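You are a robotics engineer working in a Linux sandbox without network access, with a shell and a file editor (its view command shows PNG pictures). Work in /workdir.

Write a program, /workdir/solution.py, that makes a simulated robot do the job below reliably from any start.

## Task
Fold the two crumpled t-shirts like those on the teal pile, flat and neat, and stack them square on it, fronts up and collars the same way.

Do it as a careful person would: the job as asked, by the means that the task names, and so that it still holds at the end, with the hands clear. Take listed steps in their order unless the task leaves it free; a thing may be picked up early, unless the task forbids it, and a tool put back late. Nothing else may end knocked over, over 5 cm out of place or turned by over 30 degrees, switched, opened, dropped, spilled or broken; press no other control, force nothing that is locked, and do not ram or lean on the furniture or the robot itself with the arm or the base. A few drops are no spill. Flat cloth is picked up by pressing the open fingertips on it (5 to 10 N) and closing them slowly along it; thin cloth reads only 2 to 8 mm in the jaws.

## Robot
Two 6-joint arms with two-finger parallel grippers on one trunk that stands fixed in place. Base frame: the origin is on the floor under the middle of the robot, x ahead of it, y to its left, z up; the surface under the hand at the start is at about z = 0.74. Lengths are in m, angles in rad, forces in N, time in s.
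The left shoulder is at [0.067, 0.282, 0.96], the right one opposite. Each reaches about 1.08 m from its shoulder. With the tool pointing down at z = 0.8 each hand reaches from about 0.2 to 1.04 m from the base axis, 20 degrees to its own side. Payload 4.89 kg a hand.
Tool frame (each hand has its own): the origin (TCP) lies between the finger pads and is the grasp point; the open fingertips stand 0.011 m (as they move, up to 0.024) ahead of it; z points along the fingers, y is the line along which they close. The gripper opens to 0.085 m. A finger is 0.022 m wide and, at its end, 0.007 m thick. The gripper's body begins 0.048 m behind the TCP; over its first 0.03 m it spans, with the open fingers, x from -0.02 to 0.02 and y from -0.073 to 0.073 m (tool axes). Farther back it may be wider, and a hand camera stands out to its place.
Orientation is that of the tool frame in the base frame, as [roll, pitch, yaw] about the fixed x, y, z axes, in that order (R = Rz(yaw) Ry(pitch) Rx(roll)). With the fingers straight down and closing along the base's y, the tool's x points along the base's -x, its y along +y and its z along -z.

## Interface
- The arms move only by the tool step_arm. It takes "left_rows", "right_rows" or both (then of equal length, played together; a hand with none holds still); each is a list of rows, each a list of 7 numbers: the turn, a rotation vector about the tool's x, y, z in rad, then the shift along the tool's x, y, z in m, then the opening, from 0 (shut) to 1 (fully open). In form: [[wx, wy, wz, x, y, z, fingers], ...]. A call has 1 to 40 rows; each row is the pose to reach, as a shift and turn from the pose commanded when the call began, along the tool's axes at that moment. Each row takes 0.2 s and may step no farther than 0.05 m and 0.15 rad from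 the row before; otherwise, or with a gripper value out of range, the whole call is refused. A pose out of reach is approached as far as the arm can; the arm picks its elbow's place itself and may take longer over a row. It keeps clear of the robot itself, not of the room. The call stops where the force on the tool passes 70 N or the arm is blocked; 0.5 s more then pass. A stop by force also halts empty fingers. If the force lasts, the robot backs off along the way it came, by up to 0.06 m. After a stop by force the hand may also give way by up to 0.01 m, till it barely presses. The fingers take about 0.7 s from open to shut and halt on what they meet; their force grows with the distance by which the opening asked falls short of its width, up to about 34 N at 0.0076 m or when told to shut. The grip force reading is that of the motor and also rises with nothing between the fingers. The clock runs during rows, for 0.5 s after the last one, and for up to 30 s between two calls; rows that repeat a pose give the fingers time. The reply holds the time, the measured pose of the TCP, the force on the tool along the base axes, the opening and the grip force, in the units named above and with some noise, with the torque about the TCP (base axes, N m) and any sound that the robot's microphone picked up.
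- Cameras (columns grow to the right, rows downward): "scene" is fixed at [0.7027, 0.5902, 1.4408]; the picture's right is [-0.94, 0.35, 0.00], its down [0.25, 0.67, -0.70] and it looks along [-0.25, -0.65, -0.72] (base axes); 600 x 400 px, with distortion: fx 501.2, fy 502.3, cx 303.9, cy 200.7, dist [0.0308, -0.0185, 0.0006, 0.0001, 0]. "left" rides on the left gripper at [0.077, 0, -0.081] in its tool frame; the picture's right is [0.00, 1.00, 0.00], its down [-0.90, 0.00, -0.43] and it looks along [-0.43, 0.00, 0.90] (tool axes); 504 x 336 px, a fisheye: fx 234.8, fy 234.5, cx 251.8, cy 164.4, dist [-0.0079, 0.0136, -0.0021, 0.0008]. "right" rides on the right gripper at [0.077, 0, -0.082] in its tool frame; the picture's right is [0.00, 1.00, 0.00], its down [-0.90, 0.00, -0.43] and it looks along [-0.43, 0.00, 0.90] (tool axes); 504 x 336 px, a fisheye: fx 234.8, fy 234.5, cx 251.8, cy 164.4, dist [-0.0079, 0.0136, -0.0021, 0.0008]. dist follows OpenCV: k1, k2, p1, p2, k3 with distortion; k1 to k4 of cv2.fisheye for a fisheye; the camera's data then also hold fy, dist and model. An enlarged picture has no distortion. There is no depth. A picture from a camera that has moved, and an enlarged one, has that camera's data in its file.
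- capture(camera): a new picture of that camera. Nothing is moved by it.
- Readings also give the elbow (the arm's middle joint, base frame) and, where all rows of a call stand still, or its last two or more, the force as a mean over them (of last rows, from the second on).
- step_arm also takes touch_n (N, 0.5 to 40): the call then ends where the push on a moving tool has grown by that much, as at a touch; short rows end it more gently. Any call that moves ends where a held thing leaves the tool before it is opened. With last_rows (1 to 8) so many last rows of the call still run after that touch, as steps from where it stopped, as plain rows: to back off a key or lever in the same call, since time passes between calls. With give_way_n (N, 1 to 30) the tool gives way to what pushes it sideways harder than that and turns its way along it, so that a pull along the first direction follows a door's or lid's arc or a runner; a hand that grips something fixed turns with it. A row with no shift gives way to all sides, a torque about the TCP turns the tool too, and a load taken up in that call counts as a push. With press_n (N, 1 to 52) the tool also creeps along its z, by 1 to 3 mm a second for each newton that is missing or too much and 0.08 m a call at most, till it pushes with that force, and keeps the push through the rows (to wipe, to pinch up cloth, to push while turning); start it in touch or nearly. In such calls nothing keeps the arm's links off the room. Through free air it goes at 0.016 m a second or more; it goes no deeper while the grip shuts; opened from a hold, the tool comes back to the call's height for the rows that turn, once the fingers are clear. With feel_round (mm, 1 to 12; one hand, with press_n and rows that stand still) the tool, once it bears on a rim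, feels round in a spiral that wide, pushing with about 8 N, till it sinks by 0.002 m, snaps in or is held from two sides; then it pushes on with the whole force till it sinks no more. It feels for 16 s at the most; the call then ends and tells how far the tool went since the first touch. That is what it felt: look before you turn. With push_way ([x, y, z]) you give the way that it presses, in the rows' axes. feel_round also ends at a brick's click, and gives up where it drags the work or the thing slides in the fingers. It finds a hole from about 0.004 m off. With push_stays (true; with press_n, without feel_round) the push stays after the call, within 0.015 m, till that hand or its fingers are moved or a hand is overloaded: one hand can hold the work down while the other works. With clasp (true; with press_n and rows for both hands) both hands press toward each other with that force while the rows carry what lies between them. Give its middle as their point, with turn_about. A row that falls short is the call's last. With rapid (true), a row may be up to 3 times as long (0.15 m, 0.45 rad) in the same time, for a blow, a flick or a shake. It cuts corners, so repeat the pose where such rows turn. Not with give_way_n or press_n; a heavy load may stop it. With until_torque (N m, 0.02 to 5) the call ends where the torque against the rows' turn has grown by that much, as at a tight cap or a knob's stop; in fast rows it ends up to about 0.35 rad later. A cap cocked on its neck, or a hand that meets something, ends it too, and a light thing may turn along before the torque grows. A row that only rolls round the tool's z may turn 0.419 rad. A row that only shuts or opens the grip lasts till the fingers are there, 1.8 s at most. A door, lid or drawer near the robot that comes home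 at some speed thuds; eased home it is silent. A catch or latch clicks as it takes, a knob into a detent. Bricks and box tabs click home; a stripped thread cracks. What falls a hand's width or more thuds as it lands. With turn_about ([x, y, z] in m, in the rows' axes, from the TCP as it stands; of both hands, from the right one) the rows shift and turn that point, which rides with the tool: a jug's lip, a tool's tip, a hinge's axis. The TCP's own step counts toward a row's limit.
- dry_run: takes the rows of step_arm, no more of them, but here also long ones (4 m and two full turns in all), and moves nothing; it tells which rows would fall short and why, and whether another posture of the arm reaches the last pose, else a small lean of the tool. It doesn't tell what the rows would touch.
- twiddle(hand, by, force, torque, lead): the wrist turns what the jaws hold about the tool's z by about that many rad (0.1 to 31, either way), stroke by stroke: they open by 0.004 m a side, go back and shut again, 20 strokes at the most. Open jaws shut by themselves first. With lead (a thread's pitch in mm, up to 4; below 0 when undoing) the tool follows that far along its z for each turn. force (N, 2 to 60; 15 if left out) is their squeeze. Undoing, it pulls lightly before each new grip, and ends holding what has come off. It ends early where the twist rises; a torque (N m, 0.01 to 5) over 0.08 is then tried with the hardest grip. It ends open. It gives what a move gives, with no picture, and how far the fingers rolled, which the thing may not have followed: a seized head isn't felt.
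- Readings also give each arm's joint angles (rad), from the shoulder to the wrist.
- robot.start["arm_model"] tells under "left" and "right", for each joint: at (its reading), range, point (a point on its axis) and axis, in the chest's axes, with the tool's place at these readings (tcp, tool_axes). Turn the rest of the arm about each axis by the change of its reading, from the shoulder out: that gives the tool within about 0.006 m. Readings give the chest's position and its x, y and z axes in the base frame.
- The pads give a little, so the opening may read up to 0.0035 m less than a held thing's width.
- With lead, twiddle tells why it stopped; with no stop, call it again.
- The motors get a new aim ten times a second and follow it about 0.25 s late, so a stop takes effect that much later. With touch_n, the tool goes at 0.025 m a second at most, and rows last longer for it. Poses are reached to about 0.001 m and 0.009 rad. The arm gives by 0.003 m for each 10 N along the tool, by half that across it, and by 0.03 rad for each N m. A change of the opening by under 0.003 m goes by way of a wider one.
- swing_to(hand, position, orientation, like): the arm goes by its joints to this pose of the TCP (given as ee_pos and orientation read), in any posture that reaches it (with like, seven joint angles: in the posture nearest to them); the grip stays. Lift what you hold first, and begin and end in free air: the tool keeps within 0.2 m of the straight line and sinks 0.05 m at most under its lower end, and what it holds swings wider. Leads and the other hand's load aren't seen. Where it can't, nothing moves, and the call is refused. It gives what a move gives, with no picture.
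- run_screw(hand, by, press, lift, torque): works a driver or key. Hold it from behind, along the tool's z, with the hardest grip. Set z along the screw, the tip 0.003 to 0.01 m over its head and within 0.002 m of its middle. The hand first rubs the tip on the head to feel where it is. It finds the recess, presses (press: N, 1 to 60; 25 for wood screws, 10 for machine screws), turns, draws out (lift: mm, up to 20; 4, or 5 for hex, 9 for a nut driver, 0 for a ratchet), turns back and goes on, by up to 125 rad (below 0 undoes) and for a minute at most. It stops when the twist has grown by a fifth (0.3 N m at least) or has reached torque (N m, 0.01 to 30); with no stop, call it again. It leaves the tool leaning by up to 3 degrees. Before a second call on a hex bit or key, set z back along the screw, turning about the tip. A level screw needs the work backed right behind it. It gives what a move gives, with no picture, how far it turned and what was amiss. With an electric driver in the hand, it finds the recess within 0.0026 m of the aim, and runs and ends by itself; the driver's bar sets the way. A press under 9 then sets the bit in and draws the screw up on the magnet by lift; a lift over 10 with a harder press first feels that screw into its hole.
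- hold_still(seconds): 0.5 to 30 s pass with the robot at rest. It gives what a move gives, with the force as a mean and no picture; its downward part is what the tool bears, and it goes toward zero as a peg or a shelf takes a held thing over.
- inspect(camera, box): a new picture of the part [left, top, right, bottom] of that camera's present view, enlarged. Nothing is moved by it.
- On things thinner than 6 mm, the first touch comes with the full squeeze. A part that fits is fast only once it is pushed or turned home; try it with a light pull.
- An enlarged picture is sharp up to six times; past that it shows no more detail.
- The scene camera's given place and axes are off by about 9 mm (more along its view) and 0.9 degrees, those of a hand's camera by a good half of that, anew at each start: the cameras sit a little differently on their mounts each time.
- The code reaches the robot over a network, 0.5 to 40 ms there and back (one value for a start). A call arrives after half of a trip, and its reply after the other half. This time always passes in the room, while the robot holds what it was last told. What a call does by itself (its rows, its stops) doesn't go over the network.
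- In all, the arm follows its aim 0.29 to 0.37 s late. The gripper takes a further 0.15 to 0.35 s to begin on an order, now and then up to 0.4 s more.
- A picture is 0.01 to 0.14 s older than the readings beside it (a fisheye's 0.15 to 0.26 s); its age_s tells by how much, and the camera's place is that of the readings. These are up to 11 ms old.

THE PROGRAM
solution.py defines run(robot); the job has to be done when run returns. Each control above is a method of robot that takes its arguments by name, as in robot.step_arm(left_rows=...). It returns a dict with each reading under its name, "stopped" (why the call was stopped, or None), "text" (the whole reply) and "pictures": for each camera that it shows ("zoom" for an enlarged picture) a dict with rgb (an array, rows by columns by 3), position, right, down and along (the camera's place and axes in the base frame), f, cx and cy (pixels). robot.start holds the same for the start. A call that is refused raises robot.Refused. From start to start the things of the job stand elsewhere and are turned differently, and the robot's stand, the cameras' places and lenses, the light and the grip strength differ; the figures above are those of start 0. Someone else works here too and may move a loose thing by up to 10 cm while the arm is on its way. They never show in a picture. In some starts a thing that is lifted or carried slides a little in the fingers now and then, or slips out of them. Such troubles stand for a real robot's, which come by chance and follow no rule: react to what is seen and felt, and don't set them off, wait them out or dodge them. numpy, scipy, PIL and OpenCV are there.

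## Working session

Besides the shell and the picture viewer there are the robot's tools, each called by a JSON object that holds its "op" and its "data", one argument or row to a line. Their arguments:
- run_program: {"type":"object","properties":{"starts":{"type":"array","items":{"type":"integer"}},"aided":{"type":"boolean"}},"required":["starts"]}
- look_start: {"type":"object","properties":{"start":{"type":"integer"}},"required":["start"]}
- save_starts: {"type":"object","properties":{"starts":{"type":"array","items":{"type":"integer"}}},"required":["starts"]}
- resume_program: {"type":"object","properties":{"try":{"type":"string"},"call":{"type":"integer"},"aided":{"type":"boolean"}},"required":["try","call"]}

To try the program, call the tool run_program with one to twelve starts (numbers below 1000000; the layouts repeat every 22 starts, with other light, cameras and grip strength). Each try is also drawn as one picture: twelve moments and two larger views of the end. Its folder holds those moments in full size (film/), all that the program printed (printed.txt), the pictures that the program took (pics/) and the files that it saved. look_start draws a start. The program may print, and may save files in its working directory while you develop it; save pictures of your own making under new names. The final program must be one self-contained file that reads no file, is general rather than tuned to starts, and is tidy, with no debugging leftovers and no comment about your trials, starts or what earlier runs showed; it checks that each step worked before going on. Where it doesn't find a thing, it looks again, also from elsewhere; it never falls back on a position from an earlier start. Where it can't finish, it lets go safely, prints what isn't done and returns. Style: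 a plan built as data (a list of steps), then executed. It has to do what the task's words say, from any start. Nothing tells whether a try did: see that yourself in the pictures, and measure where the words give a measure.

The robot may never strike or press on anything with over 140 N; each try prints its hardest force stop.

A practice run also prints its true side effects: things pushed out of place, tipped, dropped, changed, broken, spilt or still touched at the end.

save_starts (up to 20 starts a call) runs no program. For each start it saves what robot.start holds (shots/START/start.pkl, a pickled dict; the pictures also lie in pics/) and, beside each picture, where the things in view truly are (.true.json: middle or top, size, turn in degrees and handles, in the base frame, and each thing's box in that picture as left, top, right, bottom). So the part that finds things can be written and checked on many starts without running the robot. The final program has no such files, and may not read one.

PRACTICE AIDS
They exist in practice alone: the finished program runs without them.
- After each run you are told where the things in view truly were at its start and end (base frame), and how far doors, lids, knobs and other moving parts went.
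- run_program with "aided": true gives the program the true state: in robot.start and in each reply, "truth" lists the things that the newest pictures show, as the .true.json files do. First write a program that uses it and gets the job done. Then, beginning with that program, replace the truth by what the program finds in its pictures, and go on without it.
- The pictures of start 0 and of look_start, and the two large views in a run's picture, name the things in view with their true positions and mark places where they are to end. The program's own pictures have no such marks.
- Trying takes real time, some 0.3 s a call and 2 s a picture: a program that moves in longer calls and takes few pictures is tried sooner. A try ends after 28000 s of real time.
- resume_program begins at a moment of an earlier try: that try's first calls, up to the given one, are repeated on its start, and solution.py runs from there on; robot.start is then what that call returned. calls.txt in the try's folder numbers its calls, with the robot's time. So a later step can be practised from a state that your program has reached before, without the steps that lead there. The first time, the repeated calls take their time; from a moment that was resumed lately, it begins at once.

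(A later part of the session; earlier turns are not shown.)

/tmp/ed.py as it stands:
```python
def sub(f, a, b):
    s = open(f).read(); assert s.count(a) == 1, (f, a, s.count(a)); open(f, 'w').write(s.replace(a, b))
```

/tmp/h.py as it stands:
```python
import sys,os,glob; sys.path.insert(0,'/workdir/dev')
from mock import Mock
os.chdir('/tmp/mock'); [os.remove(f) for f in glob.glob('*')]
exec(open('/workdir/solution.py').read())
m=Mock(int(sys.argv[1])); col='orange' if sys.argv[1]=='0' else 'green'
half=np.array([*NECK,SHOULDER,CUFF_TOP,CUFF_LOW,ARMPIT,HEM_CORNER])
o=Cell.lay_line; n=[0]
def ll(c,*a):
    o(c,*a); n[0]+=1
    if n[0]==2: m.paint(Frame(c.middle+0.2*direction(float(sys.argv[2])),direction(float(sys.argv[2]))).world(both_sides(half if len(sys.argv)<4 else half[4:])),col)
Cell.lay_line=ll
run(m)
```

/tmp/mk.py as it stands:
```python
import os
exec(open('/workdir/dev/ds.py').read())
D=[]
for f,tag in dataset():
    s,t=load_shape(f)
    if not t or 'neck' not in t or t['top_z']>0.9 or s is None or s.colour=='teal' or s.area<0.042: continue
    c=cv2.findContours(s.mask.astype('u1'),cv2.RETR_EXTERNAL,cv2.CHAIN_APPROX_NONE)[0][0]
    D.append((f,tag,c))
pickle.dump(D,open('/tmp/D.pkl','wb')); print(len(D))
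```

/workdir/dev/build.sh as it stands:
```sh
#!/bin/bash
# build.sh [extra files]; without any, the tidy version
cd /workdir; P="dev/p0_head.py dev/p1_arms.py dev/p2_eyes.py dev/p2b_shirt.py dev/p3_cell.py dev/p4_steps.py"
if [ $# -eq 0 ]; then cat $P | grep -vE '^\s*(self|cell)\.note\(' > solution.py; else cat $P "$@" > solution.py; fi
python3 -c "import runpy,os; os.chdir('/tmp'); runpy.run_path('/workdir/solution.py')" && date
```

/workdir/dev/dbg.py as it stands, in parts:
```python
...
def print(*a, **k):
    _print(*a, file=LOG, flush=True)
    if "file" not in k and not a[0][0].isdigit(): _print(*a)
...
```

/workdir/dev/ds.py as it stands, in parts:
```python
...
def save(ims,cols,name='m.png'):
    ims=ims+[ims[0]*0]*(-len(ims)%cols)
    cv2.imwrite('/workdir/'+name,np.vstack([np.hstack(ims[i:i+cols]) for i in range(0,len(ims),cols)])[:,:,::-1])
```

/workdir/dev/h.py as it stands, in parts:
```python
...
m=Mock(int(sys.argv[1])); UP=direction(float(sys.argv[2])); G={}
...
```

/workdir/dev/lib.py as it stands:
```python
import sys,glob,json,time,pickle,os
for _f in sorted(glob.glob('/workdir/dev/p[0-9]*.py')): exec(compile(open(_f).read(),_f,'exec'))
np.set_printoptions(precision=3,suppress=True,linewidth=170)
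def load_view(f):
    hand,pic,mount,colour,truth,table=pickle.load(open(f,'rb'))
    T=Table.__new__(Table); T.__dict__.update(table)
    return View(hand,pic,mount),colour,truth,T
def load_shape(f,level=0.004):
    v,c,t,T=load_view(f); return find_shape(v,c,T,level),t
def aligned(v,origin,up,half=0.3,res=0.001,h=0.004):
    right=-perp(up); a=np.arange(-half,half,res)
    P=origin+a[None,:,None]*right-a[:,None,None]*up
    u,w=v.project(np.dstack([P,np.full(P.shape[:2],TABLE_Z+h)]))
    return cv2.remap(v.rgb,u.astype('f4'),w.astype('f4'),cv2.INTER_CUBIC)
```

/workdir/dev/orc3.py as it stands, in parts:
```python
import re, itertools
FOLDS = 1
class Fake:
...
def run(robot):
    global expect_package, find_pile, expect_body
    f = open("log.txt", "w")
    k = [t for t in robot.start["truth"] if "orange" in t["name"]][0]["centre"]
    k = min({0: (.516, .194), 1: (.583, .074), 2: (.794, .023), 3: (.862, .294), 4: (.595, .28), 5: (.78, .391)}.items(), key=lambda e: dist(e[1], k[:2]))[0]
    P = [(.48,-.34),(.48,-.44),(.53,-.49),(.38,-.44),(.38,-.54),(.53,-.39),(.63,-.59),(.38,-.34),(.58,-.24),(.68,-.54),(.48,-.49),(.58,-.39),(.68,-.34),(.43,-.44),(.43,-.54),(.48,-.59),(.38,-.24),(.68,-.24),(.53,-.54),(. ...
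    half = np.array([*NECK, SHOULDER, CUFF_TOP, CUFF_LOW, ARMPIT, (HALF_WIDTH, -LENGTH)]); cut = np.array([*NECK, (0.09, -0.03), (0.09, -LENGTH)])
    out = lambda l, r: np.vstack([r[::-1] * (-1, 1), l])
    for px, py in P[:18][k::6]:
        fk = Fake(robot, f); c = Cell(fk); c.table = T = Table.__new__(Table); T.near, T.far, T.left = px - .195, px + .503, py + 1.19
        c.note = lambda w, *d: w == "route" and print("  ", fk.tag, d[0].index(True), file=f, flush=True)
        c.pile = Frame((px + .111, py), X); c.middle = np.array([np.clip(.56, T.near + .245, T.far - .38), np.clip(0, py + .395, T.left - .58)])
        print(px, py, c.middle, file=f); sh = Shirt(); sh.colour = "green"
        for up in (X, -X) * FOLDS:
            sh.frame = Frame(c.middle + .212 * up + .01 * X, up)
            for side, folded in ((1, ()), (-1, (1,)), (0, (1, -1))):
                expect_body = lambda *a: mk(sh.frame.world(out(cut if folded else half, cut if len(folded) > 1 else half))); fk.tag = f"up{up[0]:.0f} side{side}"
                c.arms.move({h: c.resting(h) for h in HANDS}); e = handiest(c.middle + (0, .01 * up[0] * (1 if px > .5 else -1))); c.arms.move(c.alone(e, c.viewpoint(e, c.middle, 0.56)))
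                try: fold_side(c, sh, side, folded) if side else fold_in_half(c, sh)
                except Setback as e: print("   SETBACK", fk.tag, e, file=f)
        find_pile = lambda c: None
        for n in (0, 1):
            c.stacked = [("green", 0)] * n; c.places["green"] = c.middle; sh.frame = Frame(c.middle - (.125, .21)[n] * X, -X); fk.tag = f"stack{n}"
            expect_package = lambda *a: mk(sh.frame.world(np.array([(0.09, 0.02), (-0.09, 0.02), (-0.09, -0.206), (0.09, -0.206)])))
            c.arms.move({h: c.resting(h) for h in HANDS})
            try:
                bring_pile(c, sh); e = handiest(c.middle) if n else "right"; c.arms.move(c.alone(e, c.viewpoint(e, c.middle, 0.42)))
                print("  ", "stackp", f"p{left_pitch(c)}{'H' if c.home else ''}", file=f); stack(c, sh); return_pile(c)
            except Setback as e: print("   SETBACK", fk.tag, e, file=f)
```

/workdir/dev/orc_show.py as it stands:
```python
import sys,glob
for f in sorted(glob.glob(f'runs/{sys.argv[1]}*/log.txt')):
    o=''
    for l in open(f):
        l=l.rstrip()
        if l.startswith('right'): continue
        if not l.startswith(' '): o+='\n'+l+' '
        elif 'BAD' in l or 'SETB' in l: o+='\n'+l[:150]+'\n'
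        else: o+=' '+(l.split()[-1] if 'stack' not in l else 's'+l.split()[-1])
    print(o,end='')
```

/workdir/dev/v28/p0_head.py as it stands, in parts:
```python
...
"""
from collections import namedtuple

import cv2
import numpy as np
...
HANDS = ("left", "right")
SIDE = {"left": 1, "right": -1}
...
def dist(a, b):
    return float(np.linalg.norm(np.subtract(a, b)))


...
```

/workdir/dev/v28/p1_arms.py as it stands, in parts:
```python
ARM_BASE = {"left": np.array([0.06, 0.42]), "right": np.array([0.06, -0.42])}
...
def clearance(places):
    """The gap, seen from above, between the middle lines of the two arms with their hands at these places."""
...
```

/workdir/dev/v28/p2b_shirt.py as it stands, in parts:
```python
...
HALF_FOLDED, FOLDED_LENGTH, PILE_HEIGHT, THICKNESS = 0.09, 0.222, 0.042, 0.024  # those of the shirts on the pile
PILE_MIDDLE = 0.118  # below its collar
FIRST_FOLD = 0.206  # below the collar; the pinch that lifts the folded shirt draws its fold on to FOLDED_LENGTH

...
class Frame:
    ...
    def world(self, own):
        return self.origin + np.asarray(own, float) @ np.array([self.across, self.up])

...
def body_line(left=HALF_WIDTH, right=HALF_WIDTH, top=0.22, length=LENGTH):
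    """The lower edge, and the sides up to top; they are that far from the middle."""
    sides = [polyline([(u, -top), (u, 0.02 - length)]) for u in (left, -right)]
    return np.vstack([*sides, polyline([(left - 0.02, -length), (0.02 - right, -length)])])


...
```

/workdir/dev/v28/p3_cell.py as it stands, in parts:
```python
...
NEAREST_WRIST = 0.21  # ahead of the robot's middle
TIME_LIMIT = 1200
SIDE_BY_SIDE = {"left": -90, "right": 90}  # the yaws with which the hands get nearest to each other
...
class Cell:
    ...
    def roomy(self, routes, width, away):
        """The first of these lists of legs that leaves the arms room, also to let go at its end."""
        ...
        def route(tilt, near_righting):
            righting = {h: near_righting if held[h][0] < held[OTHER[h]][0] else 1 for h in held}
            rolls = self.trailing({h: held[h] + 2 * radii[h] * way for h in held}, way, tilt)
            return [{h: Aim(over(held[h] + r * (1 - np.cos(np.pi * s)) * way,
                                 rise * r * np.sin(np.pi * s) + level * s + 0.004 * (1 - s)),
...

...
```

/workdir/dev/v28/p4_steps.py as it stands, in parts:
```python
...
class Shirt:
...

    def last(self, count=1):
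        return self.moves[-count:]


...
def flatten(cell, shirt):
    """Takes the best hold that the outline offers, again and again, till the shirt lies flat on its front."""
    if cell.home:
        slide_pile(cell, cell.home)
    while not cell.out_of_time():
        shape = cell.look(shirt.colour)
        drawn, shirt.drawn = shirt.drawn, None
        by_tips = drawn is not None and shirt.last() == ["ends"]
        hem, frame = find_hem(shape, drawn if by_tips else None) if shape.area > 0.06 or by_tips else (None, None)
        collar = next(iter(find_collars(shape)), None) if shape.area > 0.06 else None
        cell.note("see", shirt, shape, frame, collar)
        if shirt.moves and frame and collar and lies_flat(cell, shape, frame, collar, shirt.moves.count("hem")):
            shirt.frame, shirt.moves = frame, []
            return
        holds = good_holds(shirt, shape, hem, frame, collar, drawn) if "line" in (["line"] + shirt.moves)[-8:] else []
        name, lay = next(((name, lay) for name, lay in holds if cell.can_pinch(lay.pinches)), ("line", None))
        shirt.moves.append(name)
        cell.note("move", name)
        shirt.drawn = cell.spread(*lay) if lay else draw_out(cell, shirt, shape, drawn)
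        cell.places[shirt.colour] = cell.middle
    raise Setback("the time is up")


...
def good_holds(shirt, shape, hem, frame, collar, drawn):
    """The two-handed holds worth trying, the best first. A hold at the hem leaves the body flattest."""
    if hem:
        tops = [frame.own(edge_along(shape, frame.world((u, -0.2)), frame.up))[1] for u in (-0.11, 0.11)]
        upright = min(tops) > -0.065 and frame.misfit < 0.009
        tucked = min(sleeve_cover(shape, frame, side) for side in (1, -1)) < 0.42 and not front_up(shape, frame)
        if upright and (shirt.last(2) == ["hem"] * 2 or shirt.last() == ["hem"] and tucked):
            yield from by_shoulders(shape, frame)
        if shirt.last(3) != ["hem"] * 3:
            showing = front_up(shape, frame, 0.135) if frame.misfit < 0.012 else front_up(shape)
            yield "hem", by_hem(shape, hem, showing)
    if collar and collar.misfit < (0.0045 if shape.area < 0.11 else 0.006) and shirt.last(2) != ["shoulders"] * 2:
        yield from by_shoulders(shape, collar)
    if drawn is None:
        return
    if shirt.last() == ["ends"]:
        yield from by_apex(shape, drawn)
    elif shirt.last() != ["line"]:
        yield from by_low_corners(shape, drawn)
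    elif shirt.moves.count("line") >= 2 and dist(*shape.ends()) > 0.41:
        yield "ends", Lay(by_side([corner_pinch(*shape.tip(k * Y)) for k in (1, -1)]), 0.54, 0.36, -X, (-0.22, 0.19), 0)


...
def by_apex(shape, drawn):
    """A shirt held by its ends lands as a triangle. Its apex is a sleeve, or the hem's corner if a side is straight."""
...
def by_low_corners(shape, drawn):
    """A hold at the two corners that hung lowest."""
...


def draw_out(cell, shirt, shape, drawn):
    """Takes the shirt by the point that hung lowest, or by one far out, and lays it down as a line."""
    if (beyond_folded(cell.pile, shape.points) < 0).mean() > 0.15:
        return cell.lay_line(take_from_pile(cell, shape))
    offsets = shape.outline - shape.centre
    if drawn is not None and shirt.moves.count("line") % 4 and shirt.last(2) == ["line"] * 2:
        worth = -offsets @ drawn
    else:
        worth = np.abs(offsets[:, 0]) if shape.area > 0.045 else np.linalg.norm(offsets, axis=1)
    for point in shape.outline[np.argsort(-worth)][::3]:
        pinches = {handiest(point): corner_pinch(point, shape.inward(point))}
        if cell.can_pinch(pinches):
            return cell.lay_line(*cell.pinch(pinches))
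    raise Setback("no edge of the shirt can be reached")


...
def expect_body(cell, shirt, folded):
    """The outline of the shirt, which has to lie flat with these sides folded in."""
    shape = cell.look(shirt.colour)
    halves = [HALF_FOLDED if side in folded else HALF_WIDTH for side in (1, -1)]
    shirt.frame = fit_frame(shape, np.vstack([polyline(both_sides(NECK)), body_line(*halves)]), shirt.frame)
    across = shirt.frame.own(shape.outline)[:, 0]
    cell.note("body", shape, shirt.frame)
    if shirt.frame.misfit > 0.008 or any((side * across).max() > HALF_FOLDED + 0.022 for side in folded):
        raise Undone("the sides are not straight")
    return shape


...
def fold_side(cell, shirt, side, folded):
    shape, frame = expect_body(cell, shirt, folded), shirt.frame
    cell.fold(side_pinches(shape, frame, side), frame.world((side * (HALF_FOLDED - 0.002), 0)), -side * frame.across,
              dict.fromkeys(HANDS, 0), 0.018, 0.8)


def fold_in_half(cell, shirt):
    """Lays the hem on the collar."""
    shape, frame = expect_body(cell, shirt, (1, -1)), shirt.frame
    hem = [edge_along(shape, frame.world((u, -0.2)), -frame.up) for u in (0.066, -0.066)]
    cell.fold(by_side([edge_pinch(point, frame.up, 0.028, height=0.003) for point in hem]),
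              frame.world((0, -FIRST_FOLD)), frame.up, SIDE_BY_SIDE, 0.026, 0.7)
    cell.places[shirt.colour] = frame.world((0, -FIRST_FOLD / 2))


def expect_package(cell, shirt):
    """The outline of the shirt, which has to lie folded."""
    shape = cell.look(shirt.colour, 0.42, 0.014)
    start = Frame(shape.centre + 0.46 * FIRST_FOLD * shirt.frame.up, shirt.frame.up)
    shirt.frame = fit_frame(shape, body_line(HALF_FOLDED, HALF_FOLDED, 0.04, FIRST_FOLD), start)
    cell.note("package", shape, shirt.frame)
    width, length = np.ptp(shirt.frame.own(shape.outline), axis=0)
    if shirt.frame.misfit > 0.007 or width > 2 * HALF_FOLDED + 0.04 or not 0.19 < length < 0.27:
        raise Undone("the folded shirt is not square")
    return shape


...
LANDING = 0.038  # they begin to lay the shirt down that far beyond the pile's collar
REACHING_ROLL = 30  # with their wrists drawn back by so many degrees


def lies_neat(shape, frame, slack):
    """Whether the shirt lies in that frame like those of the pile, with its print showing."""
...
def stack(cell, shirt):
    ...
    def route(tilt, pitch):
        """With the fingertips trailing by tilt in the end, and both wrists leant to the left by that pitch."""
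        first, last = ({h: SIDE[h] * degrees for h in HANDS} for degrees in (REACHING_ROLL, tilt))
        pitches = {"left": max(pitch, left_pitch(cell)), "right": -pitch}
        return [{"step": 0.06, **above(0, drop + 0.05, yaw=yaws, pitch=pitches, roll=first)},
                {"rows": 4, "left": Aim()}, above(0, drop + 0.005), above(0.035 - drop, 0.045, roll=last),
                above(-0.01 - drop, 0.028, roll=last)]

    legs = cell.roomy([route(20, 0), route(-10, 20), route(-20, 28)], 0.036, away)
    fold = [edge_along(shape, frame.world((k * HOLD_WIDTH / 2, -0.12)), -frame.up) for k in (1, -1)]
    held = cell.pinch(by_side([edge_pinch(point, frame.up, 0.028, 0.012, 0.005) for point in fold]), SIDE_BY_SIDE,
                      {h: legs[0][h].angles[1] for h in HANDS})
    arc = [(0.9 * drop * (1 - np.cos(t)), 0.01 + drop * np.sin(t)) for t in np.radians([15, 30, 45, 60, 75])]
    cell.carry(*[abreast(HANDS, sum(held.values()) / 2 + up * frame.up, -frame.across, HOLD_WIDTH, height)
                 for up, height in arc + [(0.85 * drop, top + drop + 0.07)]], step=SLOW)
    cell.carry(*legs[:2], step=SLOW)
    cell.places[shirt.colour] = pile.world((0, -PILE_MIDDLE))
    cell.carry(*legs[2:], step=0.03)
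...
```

```bash
cd /workdir; awk '$2>170 && $2<202' runs/028_start8/calls.txt; echo; awk '$2>331 && $2<362' runs/028_start8/calls.txt; echo;  awk '$2>565' runs/028_start8/calls.txt; ls runs/028_start8/film; cat dev/mk.py; cat dev/g2.py | head -40
```

```text
82 172.7 s step_arm
83 173.9 s step_arm
84 176.2 s step_arm
85 176.2 s capture
86 178.4 s step_arm
87 178.5 s capture
88 178.7 s dry_run
89 178.8 s dry_run
90 178.9 s dry_run
91 181.4 s step_arm
92 184.1 s step_arm
93 187.6 s step_arm
94 190.7 s step_arm
95 194.1 s step_arm
96 197.1 s step_arm
97 200.6 s step_arm
98 200.6 s capture

156 332.8 s step_arm
157 332.9 s capture
158 334.9 s step_arm
159 335.0 s capture
160 337.1 s step_arm
161 337.2 s capture
162 337.4 s dry_run
163 340.7 s step_arm
164 343.4 s step_arm
165 346.9 s step_arm
166 350.3 s step_arm
167 353.2 s step_arm
168 354.8 s step_arm
169 356.9 s step_arm
170 359.3 s step_arm
171 359.4 s capture
172 361.1 s step_arm
173 361.2 s capture

262 566.0 s step_arm
263 568.0 s step_arm
264 568.0 s capture
265 570.2 s step_arm
266 570.3 s capture
267 570.5 s dry_run
268 570.6 s dry_run
269 570.6 s dry_run
270 573.2 s step_arm
271 575.9 s step_arm
272 579.6 s step_arm
273 582.7 s step_arm
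274 586.0 s step_arm
275 588.2 s step_arm
276 591.6 s step_arm
277 591.7 s capture
278 593.9 s step_arm
00_0s.png
01_33s.png
02_62s.png
03_86s.png
04_115s.png
05_145s.png
06_194s.png
07_246s.png
08_312s.png
09_390s.png
10_488s.png
11_594s.png
# mk.py : embeds the states of resume points, keyed by time
import pickle, numpy as np
def lit(o):
    if isinstance(o,dict): return {k:lit(v) for k,v in o.items()}
    if isinstance(o,(list,tuple)): return [lit(v) for v in o]
    return np.round(o,6).tolist()
P={152.7:('runs/020_start27/c10.pkl','green',(0.373,0.003),-179.8),175.6:('runs/020_start36/c11.pkl','green',(0.594,0.013),174.3)}
print('STATES =',{t:(lit(pickle.load(open(f,'rb'))),c,o,h) for t,(f,c,o,h) in P.items()})
print('''def restore(robot):
    S, colour, o, h = STATES[min(STATES, key=lambda t: abs(t - robot.start["time"]))]
    c = Cell(Spy(robot)); A = lambda d: {k: np.array(v) for k, v in d.items()}
    c.mounts, c.places, c.middle = A(S["mounts"]), A(S["places"]), np.array(S["middle"])
    c.table = Table.__new__(Table); c.table.__dict__.update(S["table"]); c.arms.angles = A(S["angles"]); c.pile = Frame(*S["pile"])
    shirt = Shirt(); shirt.colour, shirt.frame = colour, Frame(o, direction(h))
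    return c, shirt
''')
def run(robot):
    import os
    print("cwd " + os.getcwd() + " " + str(os.path.exists("/workdir/dev")))
    c, shirt = restore(robot); V.update(first=30)
    far = c.pile.origin[0] > 0.7
    if far:
        find_pile(c); home = c.pile
        slide_pile(c, Frame(home.world((0.28, 0)), home.up))
    stack(c, shirt)
    try: check_stack(c, shirt)
    except Undone as e: print("undone")
    if far:
        slide_pile(c, home); find_pile(c); c.note("scene"); print(str(robot.capture(camera="scene").get("truth"))[-420:])
```

```bash
cd /workdir; cat > /tmp/c.py <<'EOF'
exec(open('/workdir/dev/lib.py').read())
R={(.38,-.54):'2 2',(.48,-.49):'1 0',(.38,-.24):'0 0',(.53,-.39):'0 0',(.53,-.49):'0 0',(.43,-.54):'1 1',(.38,-.44):'2 2',(.48,-.34):'0 0',(.48,-.44):'0 0',(.38,-.34):'1 1',(.43,-.44):'1 1',(.43,-.39):'?',(.58,-.39):'0 0',(.58,-.24):'0 0',(.68,-.34):'0 0',(.63,-.27):'0'}
o=[]
for (px,py),r in R.items():
    o.append((clearance({h:np.array([px-.083,py+SIDE[h]*.066]) for h in HANDS}),dist((px-.083,py),ARM_BASE['right']),px,py,r))
for x in sorted(o): print('%.3f %.3f'%x[:2],*x[2:])
EOF
python3 /tmp/c.py; for s in 20 21 6 7 11; do echo $s; grep -B1 -A8 dry_run runs/028_start$s/calls.txt | awk '{printf "%s:%s ", $2, substr($4,1,3)} END {print ""}' | fold -w 4000; done
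```

```text
0.061 0.266 0.38 -0.54 2 2
0.077 0.311 0.43 -0.54 1 1
0.084 0.238 0.38 -0.44 2 2
0.096 0.344 0.48 -0.49 1 0
0.097 0.288 0.43 -0.44 1 1
0.104 0.393 0.53 -0.49 0 0
0.106 0.338 0.48 -0.44 0 0
0.109 0.289 0.43 -0.39 ?
0.114 0.250 0.38 -0.34 1 1
0.119 0.388 0.53 -0.39 0 0
0.122 0.438 0.58 -0.39 0 0
0.124 0.346 0.48 -0.34 0 0
0.129 0.543 0.68 -0.34 0 0
0.131 0.510 0.63 -0.27 0
0.132 0.298 0.38 -0.24 0 0
0.132 0.473 0.58 -0.24 0 0
20
117.2:ste 117.3:dry 120.4:ste 122.7:ste 125.5:ste 125.5:cap 128.3:ste 131.6:ste 131.6:dry 134.4:ste 136.7:ste 138.7:ste 138.7:cap 141.4:ste 144.1:ste 144.1:dry 148.3:ste 150.5:ste 152.4:ste 152.4:cap 154.2:ste 155.6:ste 161.9:ste 163.0:ste : 167.2:cap 167.3:dry 169.6:ste 173.0:ste 176.3:ste 179.3:ste 182.6:ste 184.8:ste 187.1:ste 187.1:cap : 299.2:ste 299.2:dry 302.1:ste 304.2:ste 306.1:ste 306.1:cap 308.8:ste 311.5:ste 311.5:dry 313.9:ste 316.4:ste 318.4:ste 318.4:cap 321.1:ste 323.7:ste 323.8:dry 328.7:ste 331.0:ste 332.9:ste 332.9:cap 335.2:ste 336.4:ste 342.7:ste 343.9:ste : 348.1:cap 348.3:dry 350.6:ste 353.2:ste 356.7:ste 359.7:ste 363.0:ste 365.1:ste 367.4:ste 367.4:cap 
21
121.0:ste 121.0:dry 123.9:ste 126.2:ste 128.3:ste 128.3:cap 131.2:ste 134.6:ste 134.6:dry 137.5:ste 139.7:ste 141.6:ste 141.6:cap 144.2:ste 146.9:ste 146.9:dry 151.1:ste 153.4:ste 155.3:ste 155.3:cap 157.2:ste 158.8:ste 165.1:ste 166.4:ste : 170.9:cap 171.1:dry 171.2:dry 173.7:ste 176.4:ste 179.7:ste 182.8:ste 186.1:ste 188.5:ste 190.8:ste 190.8:cap : 303.8:ste 303.9:dry 306.8:ste 309.1:ste 311.2:ste 311.2:cap 314.1:ste 316.8:ste 316.8:dry 319.8:ste 321.9:ste 323.8:ste 323.8:cap 326.5:ste 329.2:ste 329.2:dry 333.3:ste 335.4:ste 337.6:ste 337.6:cap 340.0:ste 341.4:ste 347.8:ste 348.9:ste : 353.0:cap 353.2:dry 353.3:dry 355.8:ste 358.5:ste 362.0:ste 364.9:ste 368.3:ste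 370.4:ste 372.7:ste 372.7:cap 
6
231.9:ste 231.9:dry 234.7:ste 237.1:ste 239.0:ste 239.1:cap 242.2:ste 245.6:ste 245.7:dry 248.4:ste 250.7:ste 252.7:ste 252.7:cap 255.2:ste 257.9:ste 258.0:dry 262.2:ste 264.5:ste 266.4:ste 266.4:cap 268.5:ste 268.6:cap 270.8:ste 270.8:cap 271.1:dry 273.4:ste 276.1:ste 279.6:ste 283.0:ste 286.4:ste 288.9:ste 291.4:ste 291.4:cap : 409.5:ste 409.6:dry 412.7:ste 414.8:ste 416.8:ste 416.8:cap 419.9:ste 422.6:ste 422.7:dry 425.8:ste 428.1:ste 430.0:ste 430.0:cap 432.6:ste 436.1:ste 436.2:dry 440.4:ste 442.8:ste 444.7:ste 444.8:cap 446.9:ste 446.9:cap 449.1:ste 449.1:cap 449.3:dry 451.7:ste 454.4:ste 458.1:ste 461.4:ste 464.8:ste 467.1:ste 469.6:ste 469.6:cap 
7
513.0:ste 513.1:dry 515.7:ste 517.7:ste 519.5:ste 519.6:cap 522.6:ste 525.2:ste 525.3:dry 528.7:ste 530.9:ste 532.8:ste 532.8:cap 535.4:ste 538.0:ste 538.0:dry 542.2:ste 544.5:ste 546.3:ste 546.4:cap 548.1:ste 548.1:cap 550.1:ste 550.2:cap 550.4:dry 552.6:ste 555.2:ste 558.4:ste 561.6:ste 565.7:ste 567.8:ste 570.0:ste 570.0:cap : 700.6:ste 700.7:dry 703.9:ste 706.1:ste 708.0:ste 708.0:cap 711.7:ste 714.3:ste 714.3:dry 716.7:ste 718.8:ste 720.6:ste 720.6:cap 723.2:ste 725.8:ste 725.8:dry 729.9:ste 732.2:ste 734.2:ste 734.2:cap 736.0:ste 738.1:ste 744.3:ste 745.5:ste : 750.7:cap 750.9:dry 753.1:ste 755.7:ste 759.2:ste 762.2:ste 765.6:ste 767.7:ste 769.9:ste 769.9:cap 
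11
102.9:ste 102.9:dry 105.7:ste 108.0:ste 110.1:ste 110.2:cap 113.0:ste 115.6:ste 115.6:dry 118.7:ste 120.9:ste 122.7:ste 122.8:cap 125.3:ste 127.9:ste 128.0:dry 132.0:ste 135.0:ste 137.9:ste 137.9:cap 140.1:ste 141.5:ste 147.7:ste 148.8:ste : 152.9:cap 153.1:dry 155.3:ste 158.0:ste 162.1:ste 165.1:ste 168.4:ste 171.3:ste 174.6:ste 174.6:cap : 267.1:ste 267.1:dry 270.6:ste 272.7:ste 274.5:ste 274.5:cap 277.2:ste 279.9:ste 279.9:dry 283.2:ste 285.5:ste 287.3:ste 287.3:cap 289.8:ste 292.4:ste 292.5:dry 296.7:ste 299.7:ste 302.4:ste 302.4:cap 304.6:ste 306.1:ste 312.4:ste 313.5:ste : 317.5:cap 317.7:dry 320.2:ste 322.8:ste 326.2:ste 329.5:ste 332.8:ste 335.7:ste 339.0:ste 339.0:cap 
```

```bash
cd /workdir; cat > /tmp/e1.py <<'EOF'
exec(open('/tmp/ed.py').read())
E, S, C, P = 'dev/p2_eyes.py', 'dev/p2b_shirt.py', 'dev/p3_cell.py', 'dev/p4_steps.py'
sub(S, '''FIRST_FOLD = 0.206''', '''SIDE_FOLD = 0.083  # from the middle; lifted and laid down, the shirt spreads to HALF_FOLDED
FIRST_FOLD = 0.206''')
sub(P, 'halves = [HALF_FOLDED if side in folded', 'halves = [SIDE_FOLD if side in folded')
sub(P, '(side * across).max() > HALF_FOLDED + 0.022', '(side * across).max() > SIDE_FOLD + 0.024')
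sub(P, 'frame.world((side * (HALF_FOLDED - 0.002), 0))', 'frame.world((side * SIDE_FOLD, 0))')
sub(P, 'body_line(HALF_FOLDED, HALF_FOLDED, 0.04, FIRST_FOLD)', 'body_line(SIDE_FOLD + 0.003, SIDE_FOLD + 0.003, 0.04, FIRST_FOLD)')
sub(P, 'width > 2 * HALF_FOLDED + 0.04 or', 'width > 2 * SIDE_FOLD + 0.045 or')
sub(P, 'for u in (0.066, -0.066)]', 'for u in (0.065, -0.065)]')
sub(P, '''    def last(self, count=1):
        return self.moves[-count:]
''', '''    def streak(self, name):
        """How many of the last moves in a row were of that kind."""
        return len(list(takewhile(name.__eq__, reversed(self.moves))))
''')
sub('dev/p0_head.py', 'from collections import namedtuple\n', 'from collections import namedtuple\nfrom itertools import takewhile\n')
sub(P, 'by_tips = drawn is not None and shirt.last() == ["ends"]', 'by_tips = drawn is not None and shirt.streak("ends") > 0')
sub(P, '(shirt.last(2) == ["hem"] * 2 or shirt.last() == ["hem"] and tucked)', 'shirt.streak("hem") >= (1 if tucked else 2)')
sub(P, 'if shirt.last(3) != ["hem"] * 3:', 'if shirt.streak("hem") < 3:')
sub(P, 'shirt.last(2) != ["shoulders"] * 2', 'shirt.streak("shoulders") < 2')
sub(P, '''    if shirt.last() == ["ends"]:
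        yield from by_apex(shape, drawn)
    elif shirt.last() != ["line"]:
        yield from by_low_corners(shape, drawn)
    elif shirt.moves.count("line") >= 2 and dist''', '''    if shirt.streak("ends"):
        yield from by_apex(shape, drawn)
    elif not shirt.streak("line"):
        yield from by_low_corners(shape, drawn)
    elif shirt.streak("line") >= 2 and dist''')
sub(P, '''    """Takes the shirt by the point that hung lowest, or by one far out, and lays it down as a line."""''',
 '''    """Takes the shirt by one point and lays it down as a line.

    Held at the hem, a sleeve hangs lowest; held at that, the hem's far corner: these two are the ends to find."""''')
sub(P, '''    if drawn is not None and shirt.moves.count("line") % 4 and shirt.last(2) == ["line"] * 2:
        worth = -offsets @ drawn
''', '''    if drawn is not None and shirt.streak("line") % 3 != 1:
        worth = -offsets @ drawn
    elif drawn is not None and shirt.moves[-2] == "hem":
        worth = offsets @ drawn
''')
sub(P, '''REACHING_ROLL = 30  # with their wrists drawn back by so many degrees
''', '''REACHING_ROLL = 30  # with their wrists drawn back by so many degrees
# Ways to lay it down, the neatest first: tilt and pitch, and how far from the right shoulder the pile has to be.
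LAYINGS = ((20, 0, 0.51), (-10, 20, 0.465), (-20, 28, 0.0))
''')
sub(P, '''    legs = cell.roomy([route(20, 0), route(-10, 20), route(-20, 28)], 0.036, away)
''', '''    routes = [route(tilt, pitch) for tilt, pitch, least in LAYINGS if dist(pile.origin, ARM_BASE["right"]) > least]
    legs = cell.roomy(routes, 0.036, away)
''')
EOF
python3 /tmp/e1.py; grep -n 'last(' dev/p*.py; grep -n -B3 -A22 '^def draw_out' dev/p4_steps.py; grep -n -A26 '^def good_holds' dev/p4_steps.py
```

```text
147-        yield by_corners(shape, tips)
148-
149-
150:def draw_out(cell, shirt, shape, drawn):
151-    """Takes the shirt by one point and lays it down as a line.
152-
153-    Held at the hem, a sleeve hangs lowest; held at that, the hem's far corner: these two are the ends to find."""
154-    if (beyond_folded(cell.pile, shape.points) < 0).mean() > 0.15:
155-        return cell.lay_line(take_from_pile(cell, shape))
156-    offsets = shape.outline - shape.centre
157-    if drawn is not None and shirt.streak("line") % 3 != 1:
158-        worth = -offsets @ drawn
159-    elif drawn is not None and shirt.moves[-2] == "hem":
160-        worth = offsets @ drawn
161-    else:
162-        worth = np.abs(offsets[:, 0]) if shape.area > 0.045 else np.linalg.norm(offsets, axis=1)
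163-    for point in shape.outline[np.argsort(-worth)][::3]:
164-        pinches = {handiest(point): corner_pinch(point, shape.inward(point))}
165-        if cell.can_pinch(pinches):
166-            return cell.lay_line(*cell.pinch(pinches))
167-    raise Setback("no edge of the shirt can be reached")
168-
169-
170-def take_from_pile(cell, shape):
171-    """Feels for the top of the shirt, well within its outline, and pinches it there; gives the hand."""
172-    shape = cell.look(shape.colour, 0.42, cell.top())
76:def good_holds(shirt, shape, hem, frame, collar, drawn):
77-    """The two-handed holds worth trying, the best first. A hold at the hem leaves the body flattest."""
78-    if hem:
79-        tops = [frame.own(edge_along(shape, frame.world((u, -0.2)), frame.up))[1] for u in (-0.11, 0.11)]
80-        upright = min(tops) > -0.065 and frame.misfit < 0.009
81-        tucked = min(sleeve_cover(shape, frame, side) for side in (1, -1)) < 0.42 and not front_up(shape, frame)
82-        if upright and shirt.streak("hem") >= (1 if tucked else 2):
83-            yield from by_shoulders(shape, frame)
84-        if shirt.streak("hem") < 3:
85-            showing = front_up(shape, frame, 0.135) if frame.misfit < 0.012 else front_up(shape)
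86-            yield "hem", by_hem(shape, hem, showing)
87-    if collar and collar.misfit < (0.0045 if shape.area < 0.11 else 0.006) and shirt.streak("shoulders") < 2:
88-        yield from by_shoulders(shape, collar)
89-    if drawn is None:
90-        return
91-    if shirt.streak("ends"):
92-        yield from by_apex(shape, drawn)
93-    elif not shirt.streak("line"):
94-        yield from by_low_corners(shape, drawn)
95-    elif shirt.streak("line") >= 2 and dist(*shape.ends()) > 0.41:
96-        yield "ends", Lay(by_side([corner_pinch(*shape.tip(k * Y)) for k in (1, -1)]), 0.54, 0.36, -X, (-0.22, 0.19), 0)
97-
98-
99-def lay_way(pinches, body, face_up):
100-    """The way to draw so that the shirt lands on its front; body leads from the held edge into the cloth."""
101-    body_near = perp(unit(pinches["left"].xy - pinches["right"].xy)) @ body > 0
102-    return -X if body_near == face_up else X
```

```bash
cd /workdir; sed -i 's/^TIME_LIMIT = 1200/TIME_LIMIT = 1500/' dev/p3_cell.py; dev/build.sh dev/dbg.py; for a in "10 0" "13 180"; do python3 dev/h.py $a 2>&1 | tail -3; done; sed -i 's/^FOLDS = 1/FOLDS = 1/; s/P\[:18\]\[k::6\]/[(.38,-.34),(.43,-.39),(.38,-.54),(.48,-.49),(.58,-.24),(.68,-.34)][k::6]/' dev/orc3.py; dev/build.sh dev/orc3.py
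```

```text
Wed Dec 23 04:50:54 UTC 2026
   !! t=108 clearance 0.012 {'left': 37, 'right': 34} {'left': [0.49, -0.4, 0.92], 'right': [0.48, -0.27, 0.92]}
done
mock time 111
   !! t=62 clearance 0.062 {'left': 0, 'right': 15} {'left': [0.82, 0.28, 0.75], 'right': [0.55, 0.35, 0.75]}
done
mock time 101
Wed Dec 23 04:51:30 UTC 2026
```

{"op": "run_program", "data": {
  "starts": [3,5,10,13,14,18],
  "aided": true
}}

```text
start 3: the program ran to its end; ended at 2 s after 52 calls; force stops 0; side effects: none; picture: runs/029_start3/film.png
truly, at the start (base frame, m): orange t-shirt middle [0.516, 0.194, 0.774], its own corners (two of the hem, then the upper outer ends) [[0.437, 0.164, 0.742], [0.504, 0.195, 0.741], [0.58, 0.105, 0.741], [0.444, 0.245, 0.741]], the middle of its top edge [0.597, 0.191, 0.745], 18% lying open; green t-shirt middle [0.59, -0.167, 0.778], its own corners (two of the hem, then the upper outer ends) [[0.583, -0.213, 0.741], [0.565, -0.162, 0.742], [0.603, -0.081, 0.749], [0.641, -0.22, 0.741]], the middle of its top edge [0.576, -0.139, 0.813], 16% lying open; folded class t-shirt middle [0.38, -0.44, 0.771], turned -89.0 degrees; folded class t-shirt middle [0.39, -0.436, 0.75], turned -91.0 degrees
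truly, at the end (base frame, m): orange t-shirt middle [0.516, 0.194, 0.774], its own corners (two of the hem, then the upper outer ends) [[0.437, 0.164, 0.742], [0.504, 0.195, 0.741], [0.58, 0.105, 0.741], [0.444, 0.245, 0.741]], the middle of its top edge [0.597, 0.191, 0.745], 18% lying open; green t-shirt middle [0.59, -0.167, 0.778], its own corners (two of the hem, then the upper outer ends) [[0.583, -0.213, 0.741], [0.565, -0.162, 0.742], [0.603, -0.081, 0.749], [0.641, -0.22, 0.741]], the middle of its top edge [0.576, -0.139, 0.813], 16% lying open; folded class t-shirt middle [0.38, -0.44, 0.771], turned -89.0 degrees; folded class t-shirt middle [0.39, -0.436, 0.75], turned -91.0 degrees

start 5: the program ran to its end; ended at 2 s after 52 calls; force stops 0; side effects: none; picture: runs/029_start5/film.png
truly, at the start (base frame, m): orange t-shirt middle [0.583, 0.074, 0.774], its own corners (two of the hem, then the upper outer ends) [[0.499, 0.078, 0.742], [0.572, 0.08, 0.741], [0.607, -0.033, 0.741], [0.537, 0.149, 0.741]], the middle of its top edge [0.657, 0.04, 0.745], 18% lying open; green t-shirt middle [0.495, -0.251, 0.778], its own corners (two of the hem, then the upper outer ends) [[0.477, -0.294, 0.741], [0.472, -0.241, 0.742], [0.528, -0.171, 0.749], [0.532, -0.314, 0.741]], the middle of its top edge [0.488, -0.22, 0.813], 17% lying open
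truly, at the end (base frame, m): orange t-shirt middle [0.583, 0.074, 0.774], its own corners (two of the hem, then the upper outer ends) [[0.499, 0.078, 0.742], [0.572, 0.08, 0.741], [0.607, -0.033, 0.741], [0.537, 0.149, 0.741]], the middle of its top edge [0.657, 0.04, 0.745], 18% lying open; green t-shirt middle [0.495, -0.251, 0.778], its own corners (two of the hem, then the upper outer ends) [[0.477, -0.294, 0.741], [0.472, -0.241, 0.742], [0.528, -0.171, 0.749], [0.532, -0.314, 0.741]], the middle of its top edge [0.488, -0.22, 0.813], 17% lying open

start 10: the program ran to its end; ended at 2 s after 52 calls; force stops 0; side effects: none; picture: runs/029_start10/film.png
truly, at the start (base frame, m): orange t-shirt middle [0.595, 0.28, 0.774], its own corners (two of the hem, then the upper outer ends) [[0.513, 0.302, 0.742], [0.585, 0.288, 0.741], [0.595, 0.171, 0.741], [0.566, 0.364, 0.741]], the middle of its top edge [0.66, 0.231, 0.745], 18% lying open; green t-shirt middle [0.49, -0.066, 0.779], its own corners (two of the hem, then the upper outer ends) [[0.467, -0.107, 0.741], [0.468, -0.054, 0.742], [0.531, 0.009, 0.749], [0.519, -0.134, 0.741]], the middle of its top edge [0.486, -0.035, 0.813], 17% lying open; folded class t-shirt middle [0.38, -0.34, 0.771], turned -89.0 degrees
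truly, at the end (base frame, m): orange t-shirt middle [0.595, 0.28, 0.774], its own corners (two of the hem, then the upper outer ends) [[0.513, 0.302, 0.742], [0.585, 0.288, 0.741], [0.595, 0.171, 0.741], [0.566, 0.364, 0.741]], the middle of its top edge [0.66, 0.231, 0.745], 18% lying open; green t-shirt middle [0.49, -0.066, 0.779], its own corners (two of the hem, then the upper outer ends) [[0.467, -0.107, 0.741], [0.468, -0.054, 0.742], [0.531, 0.009, 0.749], [0.519, -0.134, 0.741]], the middle of its top edge [0.486, -0.035, 0.813], 17% lying open; folded class t-shirt middle [0.38, -0.34, 0.771], turned -89.0 degrees

start 13: the program ran to its end; ended at 4 s after 54 calls; force stops 0; side effects: none; picture: runs/029_start13/film.png
truly, at the start (base frame, m): orange t-shirt middle [0.78, 0.391, 0.774], its own corners (two of the hem, then the upper outer ends) [[0.706, 0.349, 0.742], [0.767, 0.39, 0.741], [0.857, 0.313, 0.741], [0.7, 0.43, 0.741]], the middle of its top edge [0.86, 0.402, 0.745], 19% lying open; green t-shirt middle [0.805, 0.034, 0.779], its own corners (two of the hem, then the upper outer ends) [[0.817, -0.011, 0.741], [0.78, 0.028, 0.742], [0.782, 0.117, 0.749], [0.873, 0.005, 0.741]], the middle of its top edge [0.78, 0.053, 0.813], 17% lying open; folded class t-shirt middle [0.58, -0.24, 0.771], turned -89.0 degrees; folded class t-shirt middle [0.59, -0.236, 0.75], turned -91.0 degrees
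truly, at the end (base frame, m): orange t-shirt middle [0.78, 0.391, 0.774], its own corners (two of the hem, then the upper outer ends) [[0.706, 0.349, 0.742], [0.767, 0.39, 0.741], [0.857, 0.313, 0.741], [0.7, 0.43, 0.741]], the middle of its top edge [0.86, 0.402, 0.745], 19% lying open; green t-shirt middle [0.805, 0.034, 0.779], its own corners (two of the hem, then the upper outer ends) [[0.817, -0.011, 0.741], [0.78, 0.028, 0.742], [0.782, 0.117, 0.749], [0.873, 0.005, 0.741]], the middle of its top edge [0.78, 0.053, 0.813], 17% lying open; folded class t-shirt middle [0.58, -0.24, 0.771], turned -89.0 degrees; folded class t-shirt middle [0.59, -0.236, 0.75], turned -91.0 degrees

start 14: the program ran to its end; ended at 2 s after 52 calls; force stops 0; side effects: none; picture: runs/029_start14/film.png
truly, at the start (base frame, m): orange t-shirt middle [0.794, 0.023, 0.774], its own corners (two of the hem, then the upper outer ends) [[0.709, 0.022, 0.742], [0.782, 0.028, 0.741], [0.823, -0.083, 0.741], [0.744, 0.096, 0.741]], the middle of its top edge [0.869, -0.008, 0.745], 19% lying open; green t-shirt middle [0.879, -0.287, 0.778], its own corners (two of the hem, then the upper outer ends) [[0.858, -0.329, 0.741], [0.856, -0.276, 0.742], [0.917, -0.21, 0.749], [0.911, -0.353, 0.741]], the middle of its top edge [0.873, -0.256, 0.813], 17% lying open; folded class t-shirt middle [0.68, -0.539, 0.771], turned -89.0 degrees; folded class t-shirt middle [0.69, -0.535, 0.75], turned -91.0 degrees
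truly, at the end (base frame, m): orange t-shirt middle [0.794, 0.023, 0.774], its own corners (two of the hem, then the upper outer ends) [[0.709, 0.022, 0.742], [0.782, 0.028, 0.741], [0.823, -0.083, 0.741], [0.744, 0.096, 0.741]], the middle of its top edge [0.869, -0.008, 0.745], 19% lying open; green t-shirt middle [0.879, -0.287, 0.778], its own corners (two of the hem, then the upper outer ends) [[0.858, -0.329, 0.741], [0.856, -0.276, 0.742], [0.917, -0.21, 0.749], [0.911, -0.353, 0.741]], the middle of its top edge [0.873, -0.256, 0.813], 17% lying open; folded class t-shirt middle [0.68, -0.539, 0.771], turned -89.0 degrees; folded class t-shirt middle [0.69, -0.535, 0.75], turned -91.0 degrees

start 18: the program ran to its end; ended at 2 s after 53 calls; force stops 0; side effects: none; picture: runs/029_start18/film.png
truly, at the start (base frame, m): orange t-shirt middle [0.862, 0.294, 0.774], its own corners (two of the hem, then the upper outer ends) [[0.779, 0.311, 0.742], [0.852, 0.301, 0.741], [0.869, 0.185, 0.741], [0.828, 0.376, 0.741]], the middle of its top edge [0.93, 0.249, 0.745], 18% lying open; green t-shirt middle [0.897, -0.099, 0.778], its own corners (two of the hem, then the upper outer ends) [[0.893, -0.145, 0.741], [0.871, -0.096, 0.742], [0.904, -0.013, 0.749], [0.951, -0.148, 0.741]], the middle of its top edge [0.88, -0.072, 0.813], 17% lying open; folded class t-shirt middle [0.68, -0.34, 0.771], turned -89.0 degrees; folded class t-shirt middle [0.69, -0.336, 0.75], turned -91.0 degrees
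truly, at the end (base frame, m): orange t-shirt middle [0.862, 0.294, 0.774], its own corners (two of the hem, then the upper outer ends) [[0.779, 0.311, 0.742], [0.852, 0.301, 0.741], [0.869, 0.185, 0.741], [0.828, 0.376, 0.741]], the middle of its top edge [0.93, 0.249, 0.745], 18% lying open; green t-shirt middle [0.897, -0.099, 0.778], its own corners (two of the hem, then the upper outer ends) [[0.893, -0.145, 0.741], [0.871, -0.096, 0.742], [0.904, -0.013, 0.749], [0.951, -0.148, 0.741]], the middle of its top edge [0.88, -0.072, 0.813], 17% lying open; folded class t-shirt middle [0.68, -0.34, 0.771], turned -89.0 degrees; folded class t-shirt middle [0.69, -0.336, 0.75], turned -91.0 degrees
```

```bash
cd /workdir; python3 dev/orc_show.py 029
```

```text
0.58 -0.24 [0.63  0.155]  0 0 0 0 0 0 sp0 s0 sp0 s0
0.68 -0.34 [0.73  0.055]  0 2 0 0 0 0 sp30 s0 sp35 s0
0.38 -0.54 [0.503 0.   ]  0 0 0 0 0 0 sp25 s0 sp30 s0
0.48 -0.49 [0.56 0.  ]  0 0 0 0 0 0 sp30 s1 sp30 s0
0.38 -0.34 [0.503 0.055]  0 0 0 0 0 0 sp0 s0 sp0 s0
0.43 -0.39 [0.553 0.005]  0 0 0 0 0 0 sp0 s0 sp0 s0
```

```bash
cd /workdir; dev/build.sh dev/dbg.py; python3 dev/h.py 10 0 2>&1 | tail -12; grep -E 'survey|\] pile' /tmp/mock/log.txt | cut -c1-400; sed -n 1,60p dev/mock.py; python3 - <<'EOF'
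import glob
from PIL import Image
fs=sorted(glob.glob('/tmp/mock/o*.png'))[-4:]
W=Image.new('RGB',(320*4,300))
for i,f in enumerate(fs): W.paste(Image.open(f),(320*i,0))
W.save('/workdir/m.png')
EOF
```

```text
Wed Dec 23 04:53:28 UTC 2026
   !! t=103 clearance 0.025 {'left': 20, 'right': 40} {'left': [0.23, -0.41, 1.05], 'right': [0.22, -0.28, 1.05]}
   !! t=106 clearance 0.014 {'left': 33, 'right': 34} {'left': [0.46, -0.4, 0.81], 'right': [0.45, -0.27, 0.81]}
   !! t=108 clearance 0.012 {'left': 37, 'right': 34} {'left': [0.49, -0.4, 0.92], 'right': [0.48, -0.27, 0.92]}
done
mock time 111
[c15 8s/10] survey {'teal': array([ 0.3944918 , -0.33760205]), 'green': array([ 0.48974593, -0.06467111]), 'orange': array([0.59606679, 0.27757571])} {'near': 0.18999999999999995, 'far': 0.886, 'left': 0.8500000000000001} [0.506      0.05739795] [ 0.4959703  -0.33511964] 1.4508377118043903  |l [0.59, 0.32, 0.34] F[0.0, 0.2, -0.3] o0.085 |r [0.59, -0.32, 0.34] F[0.1, 1.0, -0.2] o0.085
[c63 90s/13] pile [ 0.262 -0.342] -178.3 0.0117  |l [0.45, 0.477, 0.36] F[0.0, 0.2, -0.3] o0.07 |r [0.447, -0.338, 0.301] F[0.1, 1.0, -0.2] o0.085
"""Kinematic stand-in: replays the survey pictures of a recorded run, then renders a still table."""
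import sys, os, glob, json, pickle, runpy, numpy as np, cv2
from scipy.spatial.transform import Rotation as Rot
sys.path.insert(0, '/workdir/dev')
from vis import load, ortho
class Refused(Exception): pass
class Mock:
    Refused = Refused
    def __init__(s, n):
        s.start = pickle.load(open(f'/workdir/shots/{n}/start.pkl', 'rb'))
        s.r = {k: v for k, v in s.start.items() if k != 'pictures'}
        fs = [f for f in sorted(glob.glob(f'/workdir/runs/005_start{n}/pics/*.png')) if '000_' not in f]
        s.queue = [load(f) for f in fs]; s.t = 0
        s.B = (0.0, 1.4, -1.0, 1.2)
        s.tex = ortho(s.queue[1], *s.B, 0.75)
        f = s.tex.astype(float) + 1; s.tex[(f.max(2) < 1.6 * f.min(2)) | (f.max(2) < 45)] = (215, 210, 205)
        s.calls = []
    def step_arm(s, left_rows=None, right_rows=None, rapid=False, **kw):
        assert not (rapid and ('press_n' in kw or 'give_way_n' in kw))
        if left_rows and right_rows: assert len(left_rows) == len(right_rows)
        for h, rows in (('left', left_rows), ('right', right_rows)):
            if not rows: continue
            assert 1 <= len(rows) <= 40
            json.dumps(rows)
            R = np.array([[0] * 7] + rows, float)
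            k = 3 if rapid else 1
            assert np.linalg.norm(np.diff(R[:, 3:6], axis=0), axis=1).max() <= 0.05 * k + 1e-9, 'shift'
            q = Rot.from_rotvec(R[:, :3]); assert (q[:-1].inv() * q[1:]).magnitude().max() <= 0.15 * k, 'turn'
            assert (0 <= R[:, 6]).all() and (R[:, 6] <= 1).all()
            A = Rot.from_euler('xyz', s.r[h + '_orientation'])
            s.r[h + '_ee_pos'] = (s.r[h + '_ee_pos'] + A.apply(R[-1, 3:6])).round(4).tolist()
            s.r[h + '_orientation'] = (A * q[-1]).as_euler('xyz').round(3).tolist()
            s.r[h + '_opening'] = max(0.004, R[-1, 6] * 0.085); n = len(rows)
        s.t += 0.2 * n + 0.5; s.r['time'] = s.t; s.r['stopped'] = None
        return dict(s.r)
    def dry_run(s, left_rows=None, right_rows=None):
        assert len(left_rows or right_rows) <= 40; return {'text': 'every row is in reach'}
    def paint(s, outline, colour):
        im = s.tex; f = im.astype(float) + 1
        im[(f[..., 2] < 0.7 * np.maximum(f[..., 0], f[..., 1])) & ((f[..., 0] > f[..., 1]) == (colour == 'orange'))] = (215, 210, 205)
        o = np.asarray(outline); px = np.c_[(s.B[3] - o[:, 1]) / 0.002, (s.B[1] - o[:, 0]) / 0.002]
        cv2.fillPoly(im, [np.rint(px * 16).astype(np.int32)], (200, 110, 40) if colour == 'orange' else (80, 130, 50), shift=4)
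    def hold_still(s, seconds): s.t += seconds; s.r['time'] = s.t; return dict(s.r)
    def capture(s, camera):
        if camera == 'scene': return {'pictures': {'scene': s.start['pictures']['scene']}}
        if s.queue: return {'pictures': {camera: s.queue.pop(0)}}
        p = dict(s.start['pictures'][camera]); A0 = Rot.from_euler('xyz', s.start[camera + '_orientation']); A = Rot.from_euler('xyz', s.r[camera + '_orientation'])
        D = A * A0.inv()
        p['position'] = s.r[camera + '_ee_pos'] + D.apply(p['position'] - np.array(s.start[camera + '_ee_pos']))
        for k in ('right', 'down', 'along'): p[k] = D.apply(p[k])
        v, u = np.mgrid[:336, :504]; x, y = (u - p['cx']) / p['f'], (v - p['cy']) / p['fy']; th = np.hypot(x, y) + 1e-9
        d = (np.sin(th) * x / th)[..., None] * p['right'] + (np.sin(th) * y / th)[..., None] * p['down'] + np.cos(th)[..., None] * p['along']
        W = p['position'] + d * ((0.745 - p['position'][2]) / np.minimum(d[..., 2], -1e-3))[..., None]
        p['rgb'] = cv2.remap(s.tex, ((s.B[3] - W[..., 1]) / 0.002).astype('f4'), ((s.B[1] - W[..., 0]) / 0.002).astype('f4'), cv2.INTER_LINEAR)
        return {'pictures': {camera: p}}
    def inspect(s, camera, box): return {'pictures': {'zoom': s.capture(camera)['pictures'][camera]}}
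if __name__ == '__main__':
    os.makedirs('/tmp/mock', exist_ok=True); os.chdir('/tmp/mock')
    for f in glob.glob('*'): os.remove(f)
    m = Mock(int(sys.argv[1])); runpy.run_path('/workdir/solution.py')['run'](m); print('mock time', round(m.t))
```

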